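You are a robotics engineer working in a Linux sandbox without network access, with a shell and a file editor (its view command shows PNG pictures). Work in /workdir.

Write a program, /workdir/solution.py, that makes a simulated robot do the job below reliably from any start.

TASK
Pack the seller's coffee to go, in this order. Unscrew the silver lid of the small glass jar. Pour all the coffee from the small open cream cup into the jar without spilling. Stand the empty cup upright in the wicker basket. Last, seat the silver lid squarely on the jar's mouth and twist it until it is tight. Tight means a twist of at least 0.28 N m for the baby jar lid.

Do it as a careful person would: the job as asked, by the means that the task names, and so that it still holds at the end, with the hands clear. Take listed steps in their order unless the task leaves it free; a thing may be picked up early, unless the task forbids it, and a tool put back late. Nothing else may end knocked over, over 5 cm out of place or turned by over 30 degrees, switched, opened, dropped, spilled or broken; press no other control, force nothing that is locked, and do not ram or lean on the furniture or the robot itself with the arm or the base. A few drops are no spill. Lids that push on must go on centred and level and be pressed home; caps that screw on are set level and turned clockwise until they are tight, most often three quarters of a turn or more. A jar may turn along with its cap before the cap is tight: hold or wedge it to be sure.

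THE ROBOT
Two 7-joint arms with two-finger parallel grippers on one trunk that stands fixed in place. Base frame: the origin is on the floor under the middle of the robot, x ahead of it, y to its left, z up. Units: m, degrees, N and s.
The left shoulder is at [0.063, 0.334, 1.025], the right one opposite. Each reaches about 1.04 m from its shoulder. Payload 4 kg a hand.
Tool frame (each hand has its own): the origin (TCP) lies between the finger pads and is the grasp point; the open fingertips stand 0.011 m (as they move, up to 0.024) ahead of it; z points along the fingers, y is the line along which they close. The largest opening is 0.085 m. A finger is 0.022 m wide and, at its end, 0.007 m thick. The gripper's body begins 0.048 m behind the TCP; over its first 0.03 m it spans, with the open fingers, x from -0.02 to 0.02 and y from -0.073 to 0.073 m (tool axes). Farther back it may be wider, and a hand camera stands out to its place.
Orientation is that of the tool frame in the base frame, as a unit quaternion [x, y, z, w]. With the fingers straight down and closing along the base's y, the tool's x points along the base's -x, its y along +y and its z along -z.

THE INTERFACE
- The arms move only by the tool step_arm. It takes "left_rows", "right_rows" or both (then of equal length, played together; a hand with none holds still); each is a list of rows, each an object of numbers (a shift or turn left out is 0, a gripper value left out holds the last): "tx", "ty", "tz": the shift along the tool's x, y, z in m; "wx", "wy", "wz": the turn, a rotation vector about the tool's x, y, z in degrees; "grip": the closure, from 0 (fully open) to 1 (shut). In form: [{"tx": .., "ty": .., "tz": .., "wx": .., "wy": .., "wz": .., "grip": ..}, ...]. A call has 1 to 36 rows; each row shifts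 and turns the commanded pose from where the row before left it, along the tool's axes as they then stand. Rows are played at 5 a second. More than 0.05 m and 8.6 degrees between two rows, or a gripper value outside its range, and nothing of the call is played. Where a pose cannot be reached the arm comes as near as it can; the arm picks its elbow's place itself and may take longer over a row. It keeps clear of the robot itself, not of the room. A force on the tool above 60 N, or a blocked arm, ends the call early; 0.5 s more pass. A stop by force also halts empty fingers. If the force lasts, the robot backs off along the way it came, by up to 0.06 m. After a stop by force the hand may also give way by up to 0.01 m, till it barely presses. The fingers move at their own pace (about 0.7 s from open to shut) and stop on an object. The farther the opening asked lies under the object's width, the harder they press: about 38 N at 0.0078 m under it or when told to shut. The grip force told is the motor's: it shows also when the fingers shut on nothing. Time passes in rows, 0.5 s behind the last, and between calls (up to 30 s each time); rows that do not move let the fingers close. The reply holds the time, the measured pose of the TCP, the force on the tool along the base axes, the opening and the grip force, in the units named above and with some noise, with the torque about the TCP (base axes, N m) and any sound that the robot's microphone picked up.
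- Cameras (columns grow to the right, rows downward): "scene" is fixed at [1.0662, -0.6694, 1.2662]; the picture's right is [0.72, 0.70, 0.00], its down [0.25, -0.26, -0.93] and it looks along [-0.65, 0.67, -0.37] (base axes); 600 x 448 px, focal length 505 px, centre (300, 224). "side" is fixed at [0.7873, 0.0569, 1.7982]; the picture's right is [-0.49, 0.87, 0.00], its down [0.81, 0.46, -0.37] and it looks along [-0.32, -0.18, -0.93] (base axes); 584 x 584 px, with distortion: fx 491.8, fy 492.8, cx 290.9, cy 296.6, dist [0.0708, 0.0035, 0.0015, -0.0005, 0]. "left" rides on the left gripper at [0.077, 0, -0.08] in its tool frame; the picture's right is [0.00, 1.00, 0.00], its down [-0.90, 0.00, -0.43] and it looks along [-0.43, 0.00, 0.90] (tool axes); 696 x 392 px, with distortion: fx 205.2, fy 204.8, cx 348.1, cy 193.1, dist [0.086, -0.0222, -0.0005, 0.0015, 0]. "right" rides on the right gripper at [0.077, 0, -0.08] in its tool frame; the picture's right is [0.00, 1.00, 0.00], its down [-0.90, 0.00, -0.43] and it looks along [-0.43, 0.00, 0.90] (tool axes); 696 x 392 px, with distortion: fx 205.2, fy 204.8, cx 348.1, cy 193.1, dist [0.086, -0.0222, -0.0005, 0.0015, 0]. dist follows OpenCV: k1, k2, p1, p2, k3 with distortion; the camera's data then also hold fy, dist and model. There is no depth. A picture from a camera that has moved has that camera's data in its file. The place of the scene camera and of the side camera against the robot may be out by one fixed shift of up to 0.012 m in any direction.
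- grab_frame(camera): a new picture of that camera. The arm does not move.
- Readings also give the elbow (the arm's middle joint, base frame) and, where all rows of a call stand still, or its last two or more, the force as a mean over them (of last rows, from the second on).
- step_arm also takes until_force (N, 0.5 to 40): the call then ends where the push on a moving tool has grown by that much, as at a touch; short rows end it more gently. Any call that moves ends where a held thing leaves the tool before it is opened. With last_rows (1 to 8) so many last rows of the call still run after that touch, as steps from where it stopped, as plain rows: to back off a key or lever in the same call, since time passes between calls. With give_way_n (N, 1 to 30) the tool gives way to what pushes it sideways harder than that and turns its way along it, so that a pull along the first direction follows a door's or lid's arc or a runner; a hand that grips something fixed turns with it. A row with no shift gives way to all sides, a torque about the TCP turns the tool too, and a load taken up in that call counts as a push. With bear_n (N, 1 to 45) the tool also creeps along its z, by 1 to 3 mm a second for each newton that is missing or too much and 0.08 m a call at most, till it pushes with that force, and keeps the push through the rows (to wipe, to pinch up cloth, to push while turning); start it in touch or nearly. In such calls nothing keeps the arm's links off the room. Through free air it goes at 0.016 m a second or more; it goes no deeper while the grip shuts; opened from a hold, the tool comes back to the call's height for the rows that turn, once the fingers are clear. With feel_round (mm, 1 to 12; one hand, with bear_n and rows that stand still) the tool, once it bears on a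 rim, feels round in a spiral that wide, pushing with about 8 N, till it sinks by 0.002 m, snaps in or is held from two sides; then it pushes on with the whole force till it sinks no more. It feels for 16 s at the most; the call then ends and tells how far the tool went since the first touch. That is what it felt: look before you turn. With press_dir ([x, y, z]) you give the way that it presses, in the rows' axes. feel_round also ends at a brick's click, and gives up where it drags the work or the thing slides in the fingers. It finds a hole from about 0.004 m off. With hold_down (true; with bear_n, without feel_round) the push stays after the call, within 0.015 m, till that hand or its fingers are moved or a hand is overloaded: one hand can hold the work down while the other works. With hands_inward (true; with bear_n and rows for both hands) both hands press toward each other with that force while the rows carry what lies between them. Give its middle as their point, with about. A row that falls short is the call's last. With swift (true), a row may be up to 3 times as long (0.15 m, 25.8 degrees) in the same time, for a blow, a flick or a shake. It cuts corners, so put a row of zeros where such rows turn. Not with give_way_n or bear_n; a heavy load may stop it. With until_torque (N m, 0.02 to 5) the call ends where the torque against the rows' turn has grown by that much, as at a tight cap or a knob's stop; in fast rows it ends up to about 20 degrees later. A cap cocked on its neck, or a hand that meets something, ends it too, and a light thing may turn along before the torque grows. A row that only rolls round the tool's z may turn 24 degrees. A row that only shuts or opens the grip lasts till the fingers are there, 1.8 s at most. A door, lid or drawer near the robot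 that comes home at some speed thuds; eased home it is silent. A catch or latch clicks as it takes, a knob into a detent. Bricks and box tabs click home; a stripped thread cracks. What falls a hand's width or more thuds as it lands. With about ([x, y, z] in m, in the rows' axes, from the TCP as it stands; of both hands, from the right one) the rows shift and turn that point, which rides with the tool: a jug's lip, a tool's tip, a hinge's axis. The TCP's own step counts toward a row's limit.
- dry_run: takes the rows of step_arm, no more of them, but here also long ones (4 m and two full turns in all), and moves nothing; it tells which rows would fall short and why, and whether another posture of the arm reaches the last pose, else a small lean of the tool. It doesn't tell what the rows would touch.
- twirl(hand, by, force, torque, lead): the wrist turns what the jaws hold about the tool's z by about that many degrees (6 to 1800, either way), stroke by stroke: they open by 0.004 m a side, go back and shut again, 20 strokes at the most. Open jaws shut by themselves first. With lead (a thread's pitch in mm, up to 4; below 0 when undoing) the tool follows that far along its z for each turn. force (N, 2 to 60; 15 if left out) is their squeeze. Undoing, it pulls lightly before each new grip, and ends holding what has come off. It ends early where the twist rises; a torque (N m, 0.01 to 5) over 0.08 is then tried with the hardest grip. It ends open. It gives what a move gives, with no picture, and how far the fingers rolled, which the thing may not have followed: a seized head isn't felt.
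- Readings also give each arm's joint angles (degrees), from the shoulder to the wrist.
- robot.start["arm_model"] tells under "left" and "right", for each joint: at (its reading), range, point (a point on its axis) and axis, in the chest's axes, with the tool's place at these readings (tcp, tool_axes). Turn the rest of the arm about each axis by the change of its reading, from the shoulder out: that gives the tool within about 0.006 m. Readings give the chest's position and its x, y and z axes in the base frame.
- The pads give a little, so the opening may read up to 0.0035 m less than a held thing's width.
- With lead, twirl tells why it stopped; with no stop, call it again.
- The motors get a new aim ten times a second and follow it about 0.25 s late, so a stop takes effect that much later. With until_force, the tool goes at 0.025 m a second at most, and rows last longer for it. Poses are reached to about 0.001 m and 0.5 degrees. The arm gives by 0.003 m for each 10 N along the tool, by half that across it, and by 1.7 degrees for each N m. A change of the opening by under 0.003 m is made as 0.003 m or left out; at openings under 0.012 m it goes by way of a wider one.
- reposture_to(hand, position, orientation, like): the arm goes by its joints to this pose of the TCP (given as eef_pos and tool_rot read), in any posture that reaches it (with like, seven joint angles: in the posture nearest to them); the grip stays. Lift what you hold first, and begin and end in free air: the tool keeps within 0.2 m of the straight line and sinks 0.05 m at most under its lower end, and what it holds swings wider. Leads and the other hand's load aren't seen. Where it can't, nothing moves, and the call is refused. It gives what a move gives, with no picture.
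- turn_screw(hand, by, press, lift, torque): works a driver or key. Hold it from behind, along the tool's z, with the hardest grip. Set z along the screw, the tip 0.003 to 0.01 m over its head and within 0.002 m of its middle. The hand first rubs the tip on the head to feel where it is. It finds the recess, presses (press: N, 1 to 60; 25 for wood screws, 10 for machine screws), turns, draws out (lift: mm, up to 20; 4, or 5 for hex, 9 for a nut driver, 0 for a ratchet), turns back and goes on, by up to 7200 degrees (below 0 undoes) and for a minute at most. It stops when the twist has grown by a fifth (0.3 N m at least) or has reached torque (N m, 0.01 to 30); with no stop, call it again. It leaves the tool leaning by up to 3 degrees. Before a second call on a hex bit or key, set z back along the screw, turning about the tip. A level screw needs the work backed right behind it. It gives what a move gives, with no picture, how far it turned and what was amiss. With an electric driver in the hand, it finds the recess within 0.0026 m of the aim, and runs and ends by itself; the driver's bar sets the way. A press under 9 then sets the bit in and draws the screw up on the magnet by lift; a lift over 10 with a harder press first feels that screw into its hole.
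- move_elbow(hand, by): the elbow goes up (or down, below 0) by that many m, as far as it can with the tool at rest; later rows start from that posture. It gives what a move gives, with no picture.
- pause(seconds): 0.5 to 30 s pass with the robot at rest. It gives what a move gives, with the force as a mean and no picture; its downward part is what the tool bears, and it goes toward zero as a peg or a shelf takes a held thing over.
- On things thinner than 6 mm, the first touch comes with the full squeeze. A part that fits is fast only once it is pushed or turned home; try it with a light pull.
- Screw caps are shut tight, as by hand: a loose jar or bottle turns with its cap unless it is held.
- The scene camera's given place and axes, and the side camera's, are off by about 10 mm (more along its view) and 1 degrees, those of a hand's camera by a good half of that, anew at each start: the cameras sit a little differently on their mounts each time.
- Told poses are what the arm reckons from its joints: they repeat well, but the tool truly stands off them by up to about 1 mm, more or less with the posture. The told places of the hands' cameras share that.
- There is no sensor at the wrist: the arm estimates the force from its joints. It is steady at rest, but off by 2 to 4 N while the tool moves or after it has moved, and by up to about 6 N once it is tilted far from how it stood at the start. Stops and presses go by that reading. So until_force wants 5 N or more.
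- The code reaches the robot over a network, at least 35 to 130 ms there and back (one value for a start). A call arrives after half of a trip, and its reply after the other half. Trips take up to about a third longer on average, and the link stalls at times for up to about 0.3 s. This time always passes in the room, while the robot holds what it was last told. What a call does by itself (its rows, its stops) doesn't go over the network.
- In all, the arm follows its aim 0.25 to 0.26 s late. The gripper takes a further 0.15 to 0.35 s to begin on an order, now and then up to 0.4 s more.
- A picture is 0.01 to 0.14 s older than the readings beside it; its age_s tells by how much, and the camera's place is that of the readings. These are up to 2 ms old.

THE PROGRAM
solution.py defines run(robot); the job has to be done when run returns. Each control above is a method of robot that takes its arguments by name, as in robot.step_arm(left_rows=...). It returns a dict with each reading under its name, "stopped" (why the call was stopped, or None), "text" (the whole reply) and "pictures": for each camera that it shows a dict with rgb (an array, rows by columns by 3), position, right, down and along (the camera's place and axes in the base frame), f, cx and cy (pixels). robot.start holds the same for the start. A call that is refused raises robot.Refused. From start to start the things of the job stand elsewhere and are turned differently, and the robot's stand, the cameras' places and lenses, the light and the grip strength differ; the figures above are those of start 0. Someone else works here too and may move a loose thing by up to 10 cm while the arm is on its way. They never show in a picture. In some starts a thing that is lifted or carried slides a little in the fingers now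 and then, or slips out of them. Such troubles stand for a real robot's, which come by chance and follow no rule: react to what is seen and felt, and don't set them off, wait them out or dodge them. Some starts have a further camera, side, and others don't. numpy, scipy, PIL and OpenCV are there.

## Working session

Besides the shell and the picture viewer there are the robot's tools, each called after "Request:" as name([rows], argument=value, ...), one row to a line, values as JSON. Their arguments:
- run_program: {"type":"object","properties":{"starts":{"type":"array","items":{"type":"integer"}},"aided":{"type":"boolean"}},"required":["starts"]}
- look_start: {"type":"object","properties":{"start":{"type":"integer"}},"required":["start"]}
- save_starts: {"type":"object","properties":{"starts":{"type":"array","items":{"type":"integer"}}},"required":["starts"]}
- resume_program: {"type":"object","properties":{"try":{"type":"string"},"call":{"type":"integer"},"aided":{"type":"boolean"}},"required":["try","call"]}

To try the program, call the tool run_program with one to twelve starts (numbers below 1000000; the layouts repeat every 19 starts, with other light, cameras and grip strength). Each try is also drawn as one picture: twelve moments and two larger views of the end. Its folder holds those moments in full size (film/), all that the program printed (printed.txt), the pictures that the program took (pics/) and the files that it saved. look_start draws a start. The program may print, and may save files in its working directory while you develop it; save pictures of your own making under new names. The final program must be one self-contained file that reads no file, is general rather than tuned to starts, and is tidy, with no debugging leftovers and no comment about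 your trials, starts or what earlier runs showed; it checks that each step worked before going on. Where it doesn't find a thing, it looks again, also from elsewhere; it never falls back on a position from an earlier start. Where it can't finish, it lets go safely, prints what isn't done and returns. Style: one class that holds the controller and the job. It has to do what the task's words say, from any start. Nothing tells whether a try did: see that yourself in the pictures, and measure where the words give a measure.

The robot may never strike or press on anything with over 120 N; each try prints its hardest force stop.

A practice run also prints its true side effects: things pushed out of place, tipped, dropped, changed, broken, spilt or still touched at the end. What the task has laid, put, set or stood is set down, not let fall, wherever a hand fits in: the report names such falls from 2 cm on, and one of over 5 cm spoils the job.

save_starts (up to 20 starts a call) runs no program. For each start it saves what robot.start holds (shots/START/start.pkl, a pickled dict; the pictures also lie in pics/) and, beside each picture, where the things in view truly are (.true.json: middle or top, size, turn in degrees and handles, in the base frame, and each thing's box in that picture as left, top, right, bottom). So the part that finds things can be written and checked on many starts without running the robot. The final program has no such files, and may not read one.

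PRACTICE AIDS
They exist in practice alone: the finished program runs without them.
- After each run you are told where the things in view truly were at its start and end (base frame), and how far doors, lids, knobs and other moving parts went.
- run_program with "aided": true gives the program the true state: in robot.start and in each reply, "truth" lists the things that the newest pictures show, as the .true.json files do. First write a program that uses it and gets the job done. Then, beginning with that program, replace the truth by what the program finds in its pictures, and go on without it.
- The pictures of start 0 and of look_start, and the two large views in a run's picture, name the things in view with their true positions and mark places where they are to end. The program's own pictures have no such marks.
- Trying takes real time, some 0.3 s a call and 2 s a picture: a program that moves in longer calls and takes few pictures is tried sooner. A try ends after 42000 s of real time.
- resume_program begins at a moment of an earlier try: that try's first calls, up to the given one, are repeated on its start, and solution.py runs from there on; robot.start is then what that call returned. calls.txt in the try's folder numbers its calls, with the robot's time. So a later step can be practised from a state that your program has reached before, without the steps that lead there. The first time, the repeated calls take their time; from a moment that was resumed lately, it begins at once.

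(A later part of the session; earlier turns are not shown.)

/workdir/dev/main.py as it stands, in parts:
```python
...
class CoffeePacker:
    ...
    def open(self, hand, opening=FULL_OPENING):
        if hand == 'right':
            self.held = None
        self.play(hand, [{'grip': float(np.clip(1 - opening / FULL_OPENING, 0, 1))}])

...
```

Request:
run_program(starts=[114,128,132], aided=true)

```text
start 114: the program ran to its end; ended at 629 s after 368 calls; force stops 0; side effects: none; picture: runs/037_start114/film.png
truly, at the start (base frame, m): baby jar middle [0.63, -0.15, 0.831], turned 180.0 degrees; snack cup middle [0.696, -0.38, 0.826], turned 164.0 degrees; wicker basket top [0.549, 0.137, 0.807], turned -104.0 degrees; wicker basket middle [0.549, 0.137, 0.841], turned -104.0 degrees
truly, at the end (base frame, m): baby jar middle [0.629, -0.147, 0.831], turned -176.0 degrees; snack cup middle [0.547, 0.138, 0.833], turned -105.0 degrees; wicker basket top [0.549, 0.137, 0.807], turned -104.0 degrees; baby jar lid middle [0.629, -0.147, 0.858], turned 125.0 degrees; pepper-labeled shaker flap middle [0.766, -0.178, 0.865], turned to -0.0 degrees (shut 0.0, open 120.0); salt-labeled shaker flap middle [0.77, -0.267, 0.865], turned to -0.0 degrees (shut 0.0, open 120.0); pepper-labeled shaker top middle [0.79, -0.18, 0.858], turned 175.0 degrees; pepper-labeled shaker middle [0.79, -0.18, 0.83], turned 175.0 degrees; kitchen scale tare button middle [0.764, -0.07, 0.819], slid to -0.0 (shut 0.0, open 0.002); salt-labeled shaker top middle [0.79, -0.265, 0.858], turned -176.0 degrees; salt-labeled shaker middle [0.79, -0.265, 0.83], turned -176.0 degrees; scale power switch middle [0.764, 0.052, 0.822], slid to 0.0 (shut 0.0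, open 0.008); wicker basket middle [0.549, 0.137, 0.841], turned -104.0 degrees; kitchen scale middle [0.85, -0.015, 0.809], turned -90.0 degrees; serving bowl middle [0.81, -0.415, 0.83], turned 180.0 degrees; coin middle [0.76, 0.15, 0.801], turned 180.0 degrees
truly, parts that move: salt-labeled shaker flap turns from 0 (shut) to 120 (open) degrees: -0 at the start, -0 to -0 on the way, -0 at the end; pepper-labeled shaker flap turns from 0 (shut) to 120 (open) degrees: -0 at the start, -0 to -0 on the way, -0 at the end; kitchen scale tare button slides from 0 (shut) to 2 (open) mm: -0 at the start, -0 to -0 on the way, -0 at the end; scale power switch slides from 0 (shut) to 8 (open) mm: 0 at the start, 0 to 0 on the way, 0 at the end
Trouble: injected unscrew.
  at call 36
lifts False 66 0.8268 0.8812
lifts True 83 0.8267 0.8889
113 pour>bring_cup_to_jar right hand out of reach, approached as far as the arm can: row 1
115 pour>bring_cup_to_jar right hand out of reach, approached as far as the arm can: row 1
Trouble: injected tighten.
  at call 204
lifts False 234 0.8268 0.8811
lifts True 251 0.8264 0.8896
turn 276
  at call 349
Trouble: injected leave.
  at call 355
  at call 364
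The coffee is packed.
t=628 368 l0/1 l0/1 c0/0 c1/3 c1/2 c0/3 l1/2 l0/0 l0/0 l0/1 l0/2 l1/5 l0/1 l0/2 l0/0 l0/1

start 128: the program ran to its end; ended at 614 s after 363 calls; force stops 0; side effects: none; picture: runs/037_start128/film.png
truly, at the start (base frame, m): baby jar middle [0.63, -0.1, 0.831], turned 180.0 degrees; snack cup middle [0.621, -0.404, 0.826], turned 98.0 degrees; wicker basket top [0.6, 0.17, 0.807], turned -90.0 degrees; wicker basket middle [0.6, 0.17, 0.841], turned -90.0 degrees
truly, at the end (base frame, m): baby jar middle [0.631, -0.107, 0.831], turned -180.0 degrees; snack cup middle [0.606, 0.184, 0.833], turned -121.0 degrees; wicker basket top [0.6, 0.17, 0.807], turned -90.0 degrees; baby jar lid middle [0.631, -0.107, 0.858], turned 148.0 degrees; pepper-labeled shaker flap middle [0.766, -0.128, 0.865], turned to -0.0 degrees (shut 0.0, open 120.0); salt-labeled shaker flap middle [0.77, -0.217, 0.865], turned to -0.0 degrees (shut 0.0, open 120.0); pepper-labeled shaker top middle [0.79, -0.13, 0.858], turned 175.0 degrees; pepper-labeled shaker middle [0.79, -0.13, 0.83], turned 175.0 degrees; kitchen scale tare button middle [0.764, -0.02, 0.819], slid to -0.0 (shut 0.0, open 0.002); salt-labeled shaker top middle [0.79, -0.215, 0.858], turned -176.0 degrees; salt-labeled shaker middle [0.79, -0.215, 0.83], turned -176.0 degrees; scale power switch middle [0.764, 0.102, 0.822], slid to 0.0 (shut 0.0, open 0.008); wicker basket middle [0.6, 0.17, 0.841], turned -90.0 degrees; kitchen scale middle [0.85, 0.035, 0.809], turned -90.0 degrees; serving bowl middle [0.81, -0.365, 0.83], turned 180.0 degrees; coin middle [0.76, 0.2, 0.801], turned 180.0 degrees
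truly, parts that move: salt-labeled shaker flap turns from 0 (shut) to 120 (open) degrees: -0 at the start, -0 to -0 on the way, -0 at the end; pepper-labeled shaker flap turns from 0 (shut) to 120 (open) degrees: -0 at the start, -0 to -0 on the way, -0 at the end; kitchen scale tare button slides from 0 (shut) to 2 (open) mm: -0 at the start, -0 to -0 on the way, -0 at the end; scale power switch slides from 0 (shut) to 8 (open) mm: 0 at the start, 0 to 0 on the way, 0 at the end; dial turns from 0 (shut) to 355 (open) degrees: 0 at the start, 0 to 0 on the way, 0 at the end
Trouble: injected unscrew.
  at call 34
lifts False 64 0.8264 0.8798
lifts True 81 0.8264 0.8881
Trouble: injected tighten.
  at call 198
lifts False 228 0.827 0.8772
lifts True 245 0.827 0.8886
turn 280
  at call 344
Trouble: injected leave.
  at call 350
  at call 359
The coffee is packed.
t=614 363 l0/1 l0/3 c0/1 c1/2 c0/1 c0/1 l0/0 l1/1 l1/1 l1/2 l1/1 l1/1 l1/1 l0/0 l0/0 l0/1

start 132: the program ran to its end; ended at 645 s after 365 calls; force stops 0; side effects: none; picture: runs/037_start132/film.png
truly, at the start (base frame, m): baby jar middle [0.68, -0.05, 0.831], turned 180.0 degrees; snack cup middle [0.717, -0.236, 0.826], turned -143.0 degrees; wicker basket top [0.619, 0.305, 0.807], turned -112.0 degrees; baby jar lid middle [0.68, -0.05, 0.858], turned 180.0 degrees; wicker basket middle [0.619, 0.305, 0.841], turned -112.0 degrees
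truly, at the end (base frame, m): baby jar middle [0.679, -0.069, 0.831], turned -177.0 degrees; snack cup middle [0.612, 0.297, 0.833], turned -115.0 degrees; wicker basket top [0.619, 0.305, 0.807], turned -112.0 degrees; baby jar lid middle [0.679, -0.069, 0.858], turned 126.0 degrees; pepper-labeled shaker flap middle [0.816, -0.078, 0.865], turned to -0.0 degrees (shut 0.0, open 120.0); salt-labeled shaker flap middle [0.82, -0.167, 0.865], turned to -0.0 degrees (shut 0.0, open 120.0); pepper-labeled shaker top middle [0.84, -0.08, 0.858], turned 175.0 degrees; pepper-labeled shaker middle [0.84, -0.08, 0.83], turned 175.0 degrees; salt-labeled shaker top middle [0.84, -0.165, 0.858], turned -176.0 degrees; kitchen scale tare button middle [0.814, 0.03, 0.819], slid to -0.0 (shut 0.0, open 0.002); salt-labeled shaker middle [0.84, -0.165, 0.83], turned -176.0 degrees; scale power switch middle [0.814, 0.152, 0.822], slid to 0.0 (shut 0.0, open 0.008); kitchen scale middle [0.9, 0.085, 0.809], turned -90.0 degrees; serving bowl middle [0.86, -0.315, 0.83], turned 180.0 degrees; coin middle [0.81, 0.25, 0.801], turned 180.0 degrees; dial middle [1.04, -0.07, 0.848], turned to 0.0 degrees (shut 0.0, open 355.0)
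truly, parts that move: salt-labeled shaker flap turns from 0 (shut) to 120 (open) degrees: -0 at the start, -0 to -0 on the way, -0 at the end; pepper-labeled shaker flap turns from 0 (shut) to 120 (open) degrees: -0 at the start, -0 to -0 on the way, -0 at the end; kitchen scale tare button slides from 0 (shut) to 2 (open) mm: -0 at the start, -0 to -0 on the way, -0 at the end; scale power switch slides from 0 (shut) to 8 (open) mm: 0 at the start, 0 to 0 on the way, 0 at the end; dial turns from 0 (shut) to 355 (open) degrees: 0 at the start, 0 to 0 on the way, 0 at the end
Trouble: injected unscrew.
  at call 34
lifts False 64 0.8264 0.8817
lifts True 84 0.826 0.8879
Trouble: injected tighten.
  at call 201
lifts False 231 0.8263 0.8812
lifts True 248 0.8263 0.8897
turn 276
  at call 346
Trouble: injected leave.
  at call 352
  at call 361
The coffee is packed.
t=645 365 l1/1 l0/0 c0/0 c0/4 c1/1 c0/5 l0/1 l0/1 l0/0 l0/1 l0/0 l0/2 l0/0 l1/0 l0/0 l0/0
```

```bash
cd /workdir; python3 - <<'E'
import ast,re
s=open('dev/main.py').read(); t=ast.parse(s)
names=[n.name for c in t.body if isinstance(c,ast.ClassDef) for n in c.body if isinstance(n,ast.FunctionDef)]
print('unused methods',[n for n in names if len(re.findall(r'\.%s\b'%n,s))==0])
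consts=re.findall(r'^([A-Z_, ]+) =',s,re.M); consts=[c.strip() for x in consts for c in x.split(',')]
print('unused consts',[c for c in consts if len(re.findall(r'\b%s\b'%c,s))<2])
attrs=set(re.findall(r'self\.(\w+)',s))-set(names)
print('attrs once',[a for a in attrs if len(re.findall(r'self\.%s\b'%a,s))<2])
print('long',[(i+1,len(l)) for i,l in enumerate(s.split('\n')) if len(l)>125]); print(re.findall(r'print\(.*',s)); print([l.strip() for l in s.split('\n') if '#' in l and '-----' not in l])
E
sed -n '/def lid_lifts/,/def survey/p' dev/main.py; sed -n '/def unscrew/,/def basket_pose/p' dev/main.py
```

```text
unused methods ['__init__']
unused consts []
attrs once []
long [(298, 126), (464, 127)]
["print(f'Trouble: {trouble}.')", "print('Not done: ' + ', '.join(words for _, words in steps[index:]) + '.')", "print('The coffee is packed.')"]
['# The work place and its things (m).', 'SHAPES = {  # half length, half width, squareness of the outline, height', 'LOOKS = {  # the outlines that are looked for: half length, half width, squareness, least match', "GRIPS = {'jar': (90, 0.043), 'cup': (52, 0.029), 'lid': (90, 0.0215)}  # pitch of the tool, TCP over the foot", "MOST_SLIDE = {'cup': (0.013, 20), 'lid': (0.01, 9)}  # m and degrees in the fingers", "MOST_LEAN = {'cup': 8, 'lid': 15}  # degrees by which the hand makes up for a tilt in the fingers", 'TIGHT = 0.28  # N m', '# The robot.', 'DEPTH_DOUBT = 0.0045  # how far the camera may misjudge the distance of a held thing', 'OVERVIEWS = ((0.50, -0.36, 0), (0.60, -0.14, 0), (0.54, 0.14, 20))  # places that the camera looks down on']
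    def lid_lifts(self):
        """Pulls lightly on the lid and tells whether it came up without the jar; if not, lets go of it."""
        stopped = self.push('right', [self.raised(self.pose('right'), 0.014)], shift=0.002, until_force=9)
        if not stopped and self.pose('left')[0][2] < self.holder[-1][0][2] + 0.004:
            return True
        self.open('right', 2 * SHAPES['lid'][0] + 0.014)
        self.push('left', self.holder[-1:], shift=0.002)
        return False

    def lid_comes_off(self, azimuth):
        """Undoes the lid stroke by stroke till it lifts; one that was turned before may be free already."""
        if self.lid_loosened:
            self.regrip_lid(self.raised(self.lid_pose(azimuth), THREAD_DEPTH))
            if self.lid_lifts():
                return True
        self.lid_loosened, rise = True, THREAD_LEAD * STROKE / 360
        for stroke in range(9):
            lifted = min(stroke * rise, THREAD_DEPTH)
            self.regrip_lid(self.raised(self.lid_pose(azimuth - STROKE / 2), lifted))
            self.move('right', [self.raised(self.lid_pose(azimuth + STROKE / 2), lifted + rise)], turn=6)
            if stroke >= 3 and self.lid_lifts():
                return True
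        return False

    def let_go(self):
        """Sets down what is held and takes both hands clear."""
        if self.held:
            with suppress(RuntimeError):
                self.rise('right')
                self.put_aside()
        if self.held:
            with suppress(RuntimeError):
                self.push('right', [self.at_height(self.pose('right'), TABLE)], shift=0.004, until_force=6)
        self.open('right', self.width('right') + 0.015)
        self.rise('right')
        self.open('right')
        self.release_jar()

    # ------------------------------------------------------------------ the job

    def survey(self):
    def unscrew(self):
        if self.jar_open:
            return
        self.make_room(cup_to_take=self.cup_full)
        azimuth = self.hold_jar()
        if not self.lid_comes_off(azimuth):
            raise RuntimeError('the lid does not come off')
        self.jar_open = True
        self.note_grip('lid')
        self.glide(self.at_height(self.lid_pose(azimuth), SAFE_HEIGHT - 0.03))
        self.put_aside()
        self.release_jar()
        self.find('lid')

    def pours(self):
        """The ways to pour: (front corner of the cup, azimuth of the hand)."""
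        radial = self.radial('right', self.places['jar'])
        return [(side, radial + sign * askew) for side in (-1, 1) for sign in (-1, 1) for askew in (20, 28, 35, 45, 60)]

    def pouring_way(self, side, azimuth, tilts, grip=None):
        """Poses that tip the cup over a front corner, that lip staying over the jar's mouth."""
        top, axes = grip or self.grip
        spout = self.heading(90 * np.round(self.azimuth(axes[2]) / 90) + 45 * side)
        rim = self.outline(*SHAPES['cup'][:3], 360)
        lip = top + axes @ rim[np.argmax(rim @ spout)]
        way = []
        for tilt in tilts:
            tipped = self.turn(np.cross(UP, spout), tilt) @ axes.T
            swing = self.turn(UP, azimuth - self.azimuth(tipped[:, 2]))
            gap = np.interp(tilt, [0, 20, 30, 40, 50, 70], [0.064, 0.059, 0.052, 0.041, 0.031, 0.021])
            over = self.point(self.places['jar'], MOUTH_HEIGHT + gap) - 0.007 * swing @ spout
            way.append((over - swing @ tipped @ lip, swing @ tipped))
        return way

    def backed_off(self, pose, distance):
        return pose[0] - distance * (self.heading(self.azimuth(pose[1][:, 2])) - 0.2 * UP), pose[1]

    def rate_pour(self, choice, grip, start, joints, obstacles):
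        """The room (m) round the hand and in the wrist for a pour, less a little for the swing to get there.

        A bent wrist counts as room: near a straight one the arm jerks, and the coffee would slosh.
        """
        pour = self.pouring_way(*choice, range(0, 113, 8), grip)
        room = self.clearance(self.hand_points(2 * SHAPES['cup'][0]), pour[::2], obstacles)
        for pose in self.soft_way(start, self.backed_off(pour[0], 0.09)):
            joints, spare = self.posture('right', pose, joints)
            room = min(room, spare + 0.02, 0.015 + 0.0005 * abs(joints[5]))
        for pose in pour:
            joints, spare = self.posture('right', pose, joints)
            room = min(room, spare, 0.001 * abs(joints[5]))
        return room - 0.00005 * abs(self.wrap(choice[1] - self.azimuth(start[1][:, 2])))

    def best_pouring_grasp(self, lift):
        """The grasp of the full cup that leaves most room there and in the pour: (room there, pose, width)."""
        round_cup, round_jar = self.obstacles(['cup']), self.obstacles(['cup', 'jar'])
        options = []
        for pose, width in self.grasps('cup', self.places['cup']):
            room, start = self.rate_grasp(pose, width, round_cup), self.raised(pose, lift)
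            grip, joints = self.grip_on('cup', pose[1]), self.posture('right', self.at_height(pose, SAFE_HEIGHT))[0]
            if room > 0.002:
                pour = max(self.rate_pour(choice, grip, start, joints, round_jar) for choice in self.pours())
                options.append((min(room, pour), room, pose, width))
        if not options:
            raise RuntimeError('there is no room to take the cup')
        return max(options, key=lambda option: option[0])[1:]

    def bring_cup_to_jar(self):
        """Takes the cup to the jar in a posture from which it can be tipped; returns the corner and the azimuth."""
        choices = self.pours()
        for attempt in range(2 * ATTEMPTS):
            state = self.grip, self.pose('right'), self.reading['right_joint angles'], self.obstacles(['cup', 'jar'])
            choice = max(choices, key=lambda choice: self.rate_pour(choice, *state))
            self.glide(self.backed_off(self.pouring_way(*choice, [0])[0], 0.09))
            elbow_swung_out = abs(self.reading['right_joint angles'][2]) > 30
            if elbow_swung_out and attempt < ATTEMPTS:
                self.call('move_elbow', hand='right', by=0.3)
            elif not self.in_reach(self.pouring_way(*choice, range(0, 121, 8))):
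                choices.remove(choice)
            elif self.stays('jar'):
                self.glide(self.backed_off(self.pouring_way(*choice, [0])[0], 0.05))
                if self.stays('jar'):
                    return choice
        raise RuntimeError('the cup cannot be brought over the jar')

    def pour(self):
        if not self.cup_full:
            return
        self.unscrew()
        self.make_room(cup_to_take=True)
        self.take('cup', 0.085)
        self.check_grip()
        side, azimuth = self.bring_cup_to_jar()
        self.check_grip()
        self.glide(self.pouring_way(side, azimuth, [0])[0])
        self.cup_tipped = True
        self.push('right', self.pouring_way(side, azimuth, np.r_[1, 3, 6, np.arange(9, 112, 3.2)]), turn=8.5)
        self.call('pause', seconds=2.5)
        self.move('right', self.pouring_way(side, azimuth, np.r_[np.arange(self.held_tilt() - 4, 0, -4), 0]), turn=8.5)
        self.glide(self.backed_off(self.pose('right'), 0.1))
        self.follow_grip()
        if self.shows_coffee(self.snap(), self.held_top() - 0.045 * self.pose('right')[1] @ self.grip[1][:, 2]):
            raise RuntimeError('there is still coffee in the cup')
        self.cup_full = False

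    def basket_pose(self):
```

```bash
cd /workdir && awk 'length > 120 {print FILENAME": "FNR": "length": "$0}' dev/main.py; cat dev/build.py; wc -l dev/main.py
```

```text
dev/main.py: 161: 121:         """Elbow-up joint angles for a pose, the wrist being the one next to given angles, and the reach (m) to spare."""
dev/main.py: 226: 123:         return np.linalg.norm(position - pose[0]) < 0.008 and Rotation.from_matrix(rotation.T @ pose[1]).magnitude() < 0.08
dev/main.py: 298: 126:         """Adds to a picture its tint (log colour less that of the table's wood) and a shade in which each look stands out."""
dev/main.py: 379: 122:             return np.r_[0.6 * np.sign(off) * np.sqrt(np.log1p((off / 0.6) ** 2)), np.array([1] * 6 + [4]) * 0.5 * change]
dev/main.py: 391: 124:         red, green, blue = self.tint(picture, centres[:, None] + np.vstack([np.zeros(3), self.outline(0.012, 0.012, 2, 4)]))
dev/main.py: 464: 127:             poses = [self.view_pose(self.point(spot, height), azimuth, distance, pitch) for pitch in (LOOK_DOWN_PITCH, 55, 45)]
dev/main.py: 488: 122:         """Finds the error of the camera's mount, and the jar, from pictures of its lid; the last three are close ones."""
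dev/main.py: 524: 124:             sightings = sorted((self.search(other, look, height, place) for other in pictures), key=lambda found: -found[0])
dev/main.py: 558: 123:         """How the held thing seems to sit in the fingers, looked for round a guess: its top and axes in the tool frame."""
dev/main.py: 1010: 121:                 room = min(self.clearance(hand, [pose], obstacles), self.spare_reach('right', [self.raised(pose, 0.13)]))
dev/main.py: 1064: 121:         place, foot = [*self.places['jar'][:2], azimuth + STROKE / 2], SHAPES['jar'][3] - SHAPES['lid'][3] + THREAD_DEPTH
dev/main.py: 1099: 122:                 twists.append((self.reading['right_ft_torque'][2] - self.reading['left_ft_torque'][2] + left_at_rest) / 2)
import sys
s=open('/workdir/dev/main.py').read()
if len(sys.argv)>1 and __name__=='__main__': open('/workdir/solution.py','w').write(s+''.join(open('/workdir/dev/%s.py'%a).read() for a in sys.argv[1:] if a!='final'))
1138 dev/main.py
```

```bash
cd /workdir && sed -n 1,420p dev/main.py
```

```text
"""Packs the coffee to go: opens the jar, pours the cup into it, stands the cup in the basket, shuts the jar."""
from contextlib import suppress

import cv2
import numpy as np
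from scipy.ndimage import map_coordinates
from scipy.optimize import least_squares
from scipy.spatial import cKDTree
from scipy.spatial.transform import Rotation

UP = np.array([0.0, 0.0, 1.0])

# The work place and its things (m).
TABLE = 0.800
SAFE_HEIGHT = TABLE + 0.15
BASKET_FLOOR = 0.007
MOUTH_HEIGHT, NECK_HEIGHT = 0.062, 0.0482
SHAPES = {  # half length, half width, squareness of the outline, height
    'jar': (0.033, 0.033, 2, 0.065),
    'lid': (0.029, 0.029, 2, 0.015),
    'cup': (0.0315, 0.0275, 4.2, 0.052),
    'basket': (0.131, 0.1065, 2, 0.082),
}
LOOKS = {  # the outlines that are looked for: half length, half width, squareness, least match
    'lid': (0.028, 0.028, 2, 0.55),
    'neck': (0.0274, 0.0274, 2, 0.53),
    'cup': (0.0322, 0.0282, 4.6, 0.6),
    'basket': (0.131, 0.1065, 2, 0.55),
}
GRIPS = {'jar': (90, 0.043), 'cup': (52, 0.029), 'lid': (90, 0.0215)}  # pitch of the tool, TCP over the foot
MOST_SLIDE = {'cup': (0.013, 20), 'lid': (0.01, 9)}  # m and degrees in the fingers
MOST_LEAN = {'cup': 8, 'lid': 15}  # degrees by which the hand makes up for a tilt in the fingers
HOLD_PITCH, HOLD_HEIGHT = 20, 0.026
STROKE = 80
THREAD_LEAD, THREAD_DEPTH = 0.004, 0.003
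TIGHT = 0.28  # N m

# The robot.
SHOULDERS = {'left': np.array([0.063, 0.334, 1.025]), 'right': np.array([0.063, -0.334, 1.025])}
UPPER_ARM, FOREARM, HAND_LENGTH = 0.4207, 0.3144, 0.3095
FULL_OPENING = 0.085
CAMERA_PLACE = np.array([0.077, 0.0, -0.08])
CAMERA_AXIS = np.array([-0.43, 0.0, 0.90])
DEPTH_DOUBT = 0.0045  # how far the camera may misjudge the distance of a held thing
LOOK_DOWN_PITCH = 64.5
OVERVIEWS = ((0.50, -0.36, 0), (0.60, -0.14, 0), (0.54, 0.14, 20))  # places that the camera looks down on
ATTEMPTS = 5


class CoffeePacker:
    """The controller and the job. A pose is (position, rotation matrix), a place is [x, y, turn in degrees].

    The right hand carries things and its camera does the looking; the left hand holds the jar.
    A step that does not work out raises RuntimeError and is tried again from a safe state.
    """

    def __init__(self, robot):
        self.robot = robot
        self.reading = robot.start
        self.places = {}
        self.clutter = np.empty((0, 3))
        self.bare_table = None
        self.wood = None
        self.mount = np.zeros(6)
        self.jar_open = self.lid_loosened = False
        self.cup_full, self.cup_tipped = True, False
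        self.held = None
        self.held_width = 0.0
        self.first_grip = self.grip = None
        self.first_seen = self.seen = None
        self.holder = None

    # ------------------------------------------------------------------ geometry

    @staticmethod
    def turn(axis, degrees):
        return Rotation.from_rotvec(np.asarray(axis, float) * np.radians(degrees)).as_matrix()

    @staticmethod
    def heading(azimuth):
        return np.array([np.cos(np.radians(azimuth)), np.sin(np.radians(azimuth)), 0.0])

    @staticmethod
    def azimuth(vector):
        return np.degrees(np.arctan2(vector[1], vector[0]))

    @staticmethod
    def wrap(degrees):
        return (degrees + 180) % 360 - 180

    @staticmethod
    def point(place, height):
        return np.array([place[0], place[1], TABLE + height])

    @staticmethod
    def raised(pose, by):
        return pose[0] + by * UP, pose[1]

    @staticmethod
    def at_height(pose, z):
        return np.array([pose[0][0], pose[0][1], z]), pose[1]

    def aim(self, azimuth, pitch):
        """The tool pointing along an azimuth and pitched down, with its camera on the upper side."""
        return self.turn(UP, azimuth) @ self.turn([0, 1, 0], 90 + pitch) @ self.turn(UP, 180)

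    def radial(self, hand, place):
        return self.azimuth(np.asarray(place[:2]) - SHOULDERS[hand][:2])

    @staticmethod
    def outline(half_length, half_width, squareness, count):
        """Points of a superellipse about the origin, in the plane z = 0."""
        angle = np.linspace(0, 2 * np.pi, count, endpoint=False)
        cos, sin = np.cos(angle), np.sin(angle)
        radius = (abs(cos / half_length) ** squareness + abs(sin / half_width) ** squareness) ** (-1 / squareness)
        return np.column_stack([radius * cos, radius * sin, np.zeros(count)])

    def surface(self, name, place):
        """Points on a thing that stands at a place."""
        half_length, half_width, squareness, height = SHAPES[name]
        ring = self.outline(half_length, half_width, squareness, int(half_length * 1300))
        levels = np.linspace(0, height, int(height / 0.006) + 2)
        layers = [ring + z * UP for z in levels]
        if name == 'basket':
            layers += [ring * (0.62 + 0.3 * z / height) + z * UP for z in levels]
        else:
            layers += [ring * scale + height * UP for scale in (0.2, 0.4, 0.6, 0.8)]
        return np.vstack(layers) @ self.turn(UP, place[2]).T + self.point(place, 0)

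    def hand_points(self, opening):
        """Points on the gripper and its camera, in the tool frame."""
        def box(*sides):
            grid = [np.linspace(low, high, int((high - low) / 0.012) + 2) for low, high in sides]
            return np.stack(np.meshgrid(*grid), -1).reshape(-1, 3)

        pad = opening / 2
        finger = np.vstack([box((-0.011, 0.011), (pad, pad + 0.008), (-0.022, 0.018)),
                            box((-0.014, 0.014), (pad, pad + 0.016), (-0.035, -0.02)),
                            box((-0.014, 0.014), (pad, pad + 0.03), (-0.08, -0.04))])
        body = [self.outline(0.047, 0.047, 2, 20) + z * UP for z in np.arange(-HAND_LENGTH, -0.055, 0.0125)]
        return np.vstack([finger, finger * [1, -1, 1], *body,
                          box((-0.02, 0.02), (-0.04, 0.04), (-0.06, -0.048)),
                          box((0.04, 0.1), (-0.016, 0.016), (-0.11, -0.07)),
                          box((0.04, 0.09), (-0.047, 0.047), (-0.175, -0.13))])

    def obstacles(self, without, places=None, holder=None):
        """What a hand has to keep clear of: clutter, the things of the job and the left hand if it is at the jar."""
        things = [self.surface(name, place) for name, place in (places or self.places).items() if name not in without]
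        if holder or self.holder:
            hand = self.hand_points(FULL_OPENING)
            things += [hand @ rotation.T + position for position, rotation in (holder or self.holder)[1:]]
        return cKDTree(np.vstack([self.clutter, *things]))

    @staticmethod
    def clearance(points, poses, obstacles):
        """The least gap, up to 0.03 m, between the obstacles and tool-frame points taken through some poses."""
        swept = np.vstack([points @ rotation.T + position for position, rotation in poses])
        return min(0.03, obstacles.query(swept, distance_upper_bound=0.03)[0].min())

    def posture(self, hand, pose, near=(0,) * 7):
        """Elbow-up joint angles for a pose, the wrist being the one next to given angles, and the reach (m) to spare."""
        mirror = 1 if hand == 'left' else -1
        arm = pose[0] - HAND_LENGTH * pose[1][:, 2] - SHOULDERS[hand]
        span = np.linalg.norm(arm)
        at_shoulder = (UPPER_ARM ** 2 + span ** 2 - FOREARM ** 2) / (2 * UPPER_ARM * span)
        at_elbow = (span ** 2 - UPPER_ARM ** 2 - FOREARM ** 2) / (2 * UPPER_ARM * FOREARM)
        slope, inner, bend = np.degrees(np.arccos(np.clip([arm[2] / span, at_shoulder, at_elbow], -1, 1)))
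        forearm = self.turn(UP, self.azimuth(arm)) @ self.turn([0, 1, 0], slope - inner + bend)
        wrist = forearm.T @ pose[1] @ self.turn(UP, 180)
        twist = near[4] + self.wrap(2 * (mirror * self.azimuth(wrist[:, 2]) - near[4])) / 2
        wrist = self.turn(UP, -mirror * twist) @ wrist
        nod = np.degrees(np.arctan2(wrist[0, 2], wrist[2, 2]))
        roll = near[6] + self.wrap(mirror * self.azimuth(wrist[1, 1::-1]) - near[6])
        joint_room = min(145 - bend, 115 - abs(nod), 172 - abs(twist), 172 - abs(roll))
        joints = np.array([-mirror * self.azimuth(arm), slope - inner, 0, bend, twist, nod, roll])
        return joints, min(UPPER_ARM + FOREARM - span, 0.002 * joint_room)

    def spare_reach(self, hand, poses):
        return min(self.posture(hand, pose)[1] for pose in poses)

    # ------------------------------------------------------------------ motion

    def call(self, control, **arguments):
        try:
            self.reading = {**self.reading, **getattr(self.robot, control)(**arguments)}
        except self.robot.Refused as refusal:
            raise RuntimeError(f'{control} was refused: {refusal}') from refusal

    def pose(self, hand):
        return (np.array(self.reading[f'{hand}_eef_pos']),
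                Rotation.from_quat(self.reading[f'{hand}_tool_rot']).as_matrix())

    def width(self, hand):
        return self.reading[f'{hand}_grip_width']

    def rows(self, start, way, shift, turn):
        """Rows that lead from a pose through the poses of a way in straight lines."""
        rows = []
        position, rotation = start
        for goal_position, goal_rotation in way:
            swing = Rotation.from_matrix(rotation.T @ goal_rotation).as_rotvec(degrees=True)
            count = int(max(np.linalg.norm(goal_position - position) / shift, np.linalg.norm(swing) / turn)) + 1
            for _ in range(count):
                step = np.r_[rotation.T @ (goal_position - position), swing] / count
                rows.append(dict(zip(('tx', 'ty', 'tz', 'wx', 'wy', 'wz'), step.tolist())))
                rotation = rotation @ self.turn(swing / count, 1)
            position, rotation = goal_position, goal_rotation
        return rows

    def play(self, hand, rows, **options):
        """Plays rows and tells whether they were stopped."""
        for first in range(0, len(rows), 36):
            self.call('step_arm', **{f'{hand}_rows': rows[first:first + 36]}, **options)
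            self.check_load()
            if self.reading['stopped']:
                return True
        return False

    def check_load(self):
        if self.held and self.width('right') < self.held_width - 0.012:
            lost, self.held = self.held, None
            raise RuntimeError(f'the {lost} slipped out of the fingers')

    def arrived(self, hand, pose):
        position, rotation = self.pose(hand)
        return np.linalg.norm(position - pose[0]) < 0.008 and Rotation.from_matrix(rotation.T @ pose[1]).magnitude() < 0.08

    def in_reach(self, way):
        """Whether the right arm can follow a way from the posture that it has now."""
        self.call('dry_run', right_rows=self.rows(self.pose('right'), way, shift=1, turn=90))
        return 'fall short' not in self.reading['text']

    def push(self, hand, way, shift=0.04, turn=8, **options):
        """Follows a way and tells whether something stopped the hand."""
        return self.play(hand, self.rows(self.pose(hand), way, shift, turn), **options)

    def move(self, hand, way, shift=0.04, turn=8, **options):
        """Follows a way that has to be free."""
        if self.push(hand, way, shift, turn, **options):
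            raise RuntimeError(f'the {hand} hand was stopped: {self.reading["stopped"]}')
        if not self.arrived(hand, way[-1]):
            raise RuntimeError(f'the {hand} hand fell short of its goal')

    def soft_way(self, start, pose, shift=0.02, turn=5):
        """A straight way from one pose to another that starts and stops softly."""
        position, rotation = start
        swing = Rotation.from_matrix(rotation.T @ pose[1]).as_rotvec(degrees=True)
        count = int(1.5 * max(np.linalg.norm(pose[0] - position) / shift, np.linalg.norm(swing) / turn)) + 3
        shares = (1 - np.cos(np.linspace(0, np.pi, count + 1)[1:])) / 2
        return [(position + share * (pose[0] - position), rotation @ self.turn(swing, share)) for share in shares]

    def glide(self, pose, shift=0.02, turn=5):
        self.move('right', self.soft_way(self.pose('right'), pose, shift, turn))

    def rise(self, hand):
        if self.pose(hand)[0][2] < SAFE_HEIGHT - 0.005:
            self.push(hand, [self.at_height(self.pose(hand), SAFE_HEIGHT)], shift=0.025)

    def travel(self, hand, pose):
        """Goes to a pose in free air: softly with a load, by the joints where the posture changes much."""
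        self.rise(hand)
        if hand == 'right' and self.held:
            self.glide(pose, shift=0.03, turn=7)
            return
        joints = self.posture(hand, pose)[0]
        change = abs(joints - self.reading[f'{hand}_joint angles'])
        if hand == 'left' or self.holder is None and change[[2, 4, 6]].max() > 60:
            with suppress(RuntimeError):
                self.call('reposture_to', hand=hand, position=pose[0].tolist(), like=joints.tolist(),
                          orientation=Rotation.from_matrix(pose[1]).as_quat().tolist())
        if not self.arrived(hand, pose):
            self.move(hand, [pose])

    def open(self, hand, opening=FULL_OPENING):
        if hand == 'right':
            self.held = None
        self.play(hand, [{'grip': float(np.clip(1 - opening / FULL_OPENING, 0, 1))}])

    def shut_on(self, hand, name, width):
        self.play(hand, [{'grip': 1.0}])
        if abs(self.width(hand) - width) > 0.005:
            self.open(hand)
            raise RuntimeError(f'the {hand} hand missed the {name}')

    def park_left(self):
        pose = np.array([0.36, 0.58, 1.15]), self.aim(20, 65)
        if np.linalg.norm(self.pose('left')[0] - pose[0]) > 0.02:
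            self.travel('left', pose)

    # ------------------------------------------------------------------ seeing

    def snap(self):
        """A new picture from the right hand."""
        self.call('grab_frame', camera='right')
        return self.prepare(self.reading['pictures']['right'])

    def prepare(self, shot):
        """Adds to a picture its tint (log colour less that of the table's wood) and a shade in which each look stands out."""
        colours = np.log(cv2.GaussianBlur(shot['rgb'].astype(np.float32), (0, 0), 0.7) + 12)
        if self.wood is None:
            self.wood = np.median(colours[:180].reshape(-1, 3), axis=0)
        red, _, blue = np.moveaxis(colours - self.wood, -1, 0)
        shades = {'lid': np.maximum(np.minimum(8 * blue - 6 * red, 8 * (red + 0.8)), -0.6),
                  'neck': 14 * blue - 8 * red,
                  'cup': np.maximum(np.minimum(6 * blue - 3 * red, 8 * (red + 0.4)), -0.2),
                  'basket': -3.5 * blue}
        return {**shot, 'tint': colours - self.wood, 'shades': shades,
                'axes': np.column_stack([shot['right'], shot['down'], shot['along']])}

    def pixels(self, picture, points, mount=None):
        """Where points fall in a picture (NaN far outside it), the error of the camera's mount taken out."""
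        mount = self.mount if mount is None else mount
        seen = ((points - picture['position']) @ picture['axes'] - mount[:3]) @ self.turn(mount[3:], 1)
        depth = np.maximum(seen[..., 2], 1e-6)
        x, y = seen[..., 0] / depth, seen[..., 1] / depth
        square = x * x + y * y
        square = np.where(square < 3.6, square, np.nan)
        k1, k2, p1, p2, k3 = picture['dist']
        gain = 1 + square * (k1 + square * (k2 + square * k3))
        return np.stack([picture['cx'] + picture['f'] * (x * gain + 2 * p1 * x * y + p2 * (square + 2 * x * x)),
                         picture['cy'] + picture['fy'] * (y * gain + 2 * p2 * x * y + p1 * (square + 2 * y * y))], -1)

    def sample(self, picture, layer, points):
        where = np.nan_to_num(self.pixels(picture, points), nan=-9)
        return map_coordinates(layer, [where[..., 1], where[..., 0]], order=1, cval=np.nan)

    def rim(self, look, count):
        """Points of an outline that is looked for, and their outward normals."""
        points = self.outline(*LOOKS[look][:3], count)
        normals = np.cross(np.roll(points, -1, 0) - np.roll(points, 1, 0), UP)
        return points, normals / np.linalg.norm(normals, axis=1, keepdims=True)

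    def contrast(self, picture, look, points, normals, gap):
        """How much the picture shows the edge of a look at these points; 1 is a clear edge."""
        shade = picture['shades'][look]
        if look == 'neck':
            gap = max(gap, 0.0028)
        inside, outside = (self.sample(picture, shade, points + side * gap * normals) for side in (-1, 1))
        if look == 'neck':
            middle = self.sample(picture, shade, points)
            return np.nan_to_num(middle - 0.7 * np.maximum(inside, outside) - 0.3 * np.minimum(inside, outside))
        return np.nan_to_num(inside - outside)

    def match(self, picture, look, centres, rotation, gap):
        """The share of an outline that the picture shows, for each of many centres."""
        points, normals = (part @ rotation.T for part in self.rim(look, 40))
        contrast = self.contrast(picture, look, centres[:, None] + points, normals, gap)
        return np.clip(contrast, -0.3, 1).mean(axis=1)

    def edges(self, picture, look, centre, rotation, reach=3.0):
        """Finds the outline within some pixels of where it is thought to be.

        Returns a function that tells, for a pose of the outline and a mount, how many pixels each edge point is off.
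        """
        rim, rim_normals = self.rim(look, 120)
        points, normals = centre + rim @ rotation.T, rim_normals @ rotation.T
        pixel = np.linalg.norm(centre - picture['position']) / picture['f']
        offsets = np.linspace(-reach, reach, 25)
        trials = points[:, None] + normals[:, None] * offsets[:, None] * pixel
        contrast = self.contrast(picture, look, trials, normals[:, None], 1.1 * pixel)
        best = np.argmax(contrast * np.exp(-(offsets / (1.5 * reach)) ** 2), axis=1)
        weight = np.clip(contrast[np.arange(len(rim)), best], 0, 1) * (abs(offsets[best]) < reach)
        found = self.pixels(picture, trials[np.arange(len(rim)), best])
        across = self.pixels(picture, points + np.cross(normals, rotation[:, 2]) * pixel) - self.pixels(picture, points)
        across = across[:, ::-1] * [-1, 1] / np.linalg.norm(across, axis=1, keepdims=True)

        def misfit(centre, rotation, mount=None, swell=0.0):
            off = ((self.pixels(picture, centre + rim @ rotation.T, mount) - found) * across).sum(axis=1)
            return np.nan_to_num(weight * (off + swell))
        return misfit

    def fit_pose(self, picture, look, centre, rotation, freedom):
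        """Moves an outline onto its edges; freedom says how far (m, degrees) it may be off along and about its axes."""
        def moved(change):
            return centre + rotation @ (change[:3] * freedom[:3]), rotation @ self.turn(change[3:6] * freedom[3:], 1)

        def errors(change):
            off = misfit(*moved(change), swell=0.3 * change[6])
            return np.r_[0.6 * np.sign(off) * np.sqrt(np.log1p((off / 0.6) ** 2)), np.array([1] * 6 + [4]) * 0.5 * change]

        for reach in (4.0, 2.0):
            misfit = self.edges(picture, look, centre, rotation, reach)
            centre, rotation = moved(least_squares(errors, np.zeros(7)).x)
        return centre, rotation

    def tint(self, picture, points):
        return [self.sample(picture, picture['tint'][..., k], points) for k in range(3)]

    def inside_fits(self, picture, look, centres):
        """Whether the colour in the middle of each trial place suits the thing."""
        red, green, blue = self.tint(picture, centres[:, None] + np.vstack([np.zeros(3), self.outline(0.012, 0.012, 2, 4)]))
        if look == 'lid':
            return ((blue - red > 0.05) & (blue > -0.5) & (abs(2 * green - red - blue) < 0.4)).all(axis=1)
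        if look == 'cup' and not self.cup_tipped:
            return (red < -0.6).any(axis=1)
        if look == 'basket' and self.held is None and self.cup_full:
            return ~(blue > -0.15).any(axis=1)
        return np.ones(len(centres), bool)

    def scan(self, picture, look, centre, span, step, turn_step):
        """Tries a level outline on a grid round a centre; returns rows of (match, x, y, turn), the best first."""
        steps = np.arange(-int(span / step), int(span / step) + 1) * step
        centres = centre + np.stack(np.meshgrid(steps, steps, [0]), -1).reshape(-1, 3)
        centres = centres[self.inside_fits(picture, look, centres)]
        turns = np.array([0]) if look in ('lid', 'neck') else np.arange(0, 180, turn_step)
        gap = max(0.8 * step, 1.4 * (picture['position'][2] - centre[2]) / picture['f'])
        scores = np.array([self.match(picture, look, centres, self.turn(UP, turn), gap) for turn in turns])
        trials = np.column_stack([scores.max(axis=0), centres[:, :2], turns[scores.argmax(axis=0)]])
        return trials[np.argsort(-trials[:, 0])]

    def search(self, picture, look, height, place, span=0.0):
        """The best match of a level outline at a height, at a place or within a span round it: (match, place)."""
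        step = 0.006 if look == 'basket' else 0.0015
        seeds = [place]
        if span > 0:
            seeds, trials = [], self.scan(picture, look, self.point(place, height), span, 2 * step, 22.5)
            trials = trials[cKDTree(self.clutter[:, :2]).query(trials[:, 1:3])[0] > 0.015]
            while len(trials) and len(seeds) < 5:
                seeds.append(trials[0, 1:])
                trials = trials[np.linalg.norm(trials[:, 1:3] - trials[0, 1:3], axis=1) > 8 * step]
```

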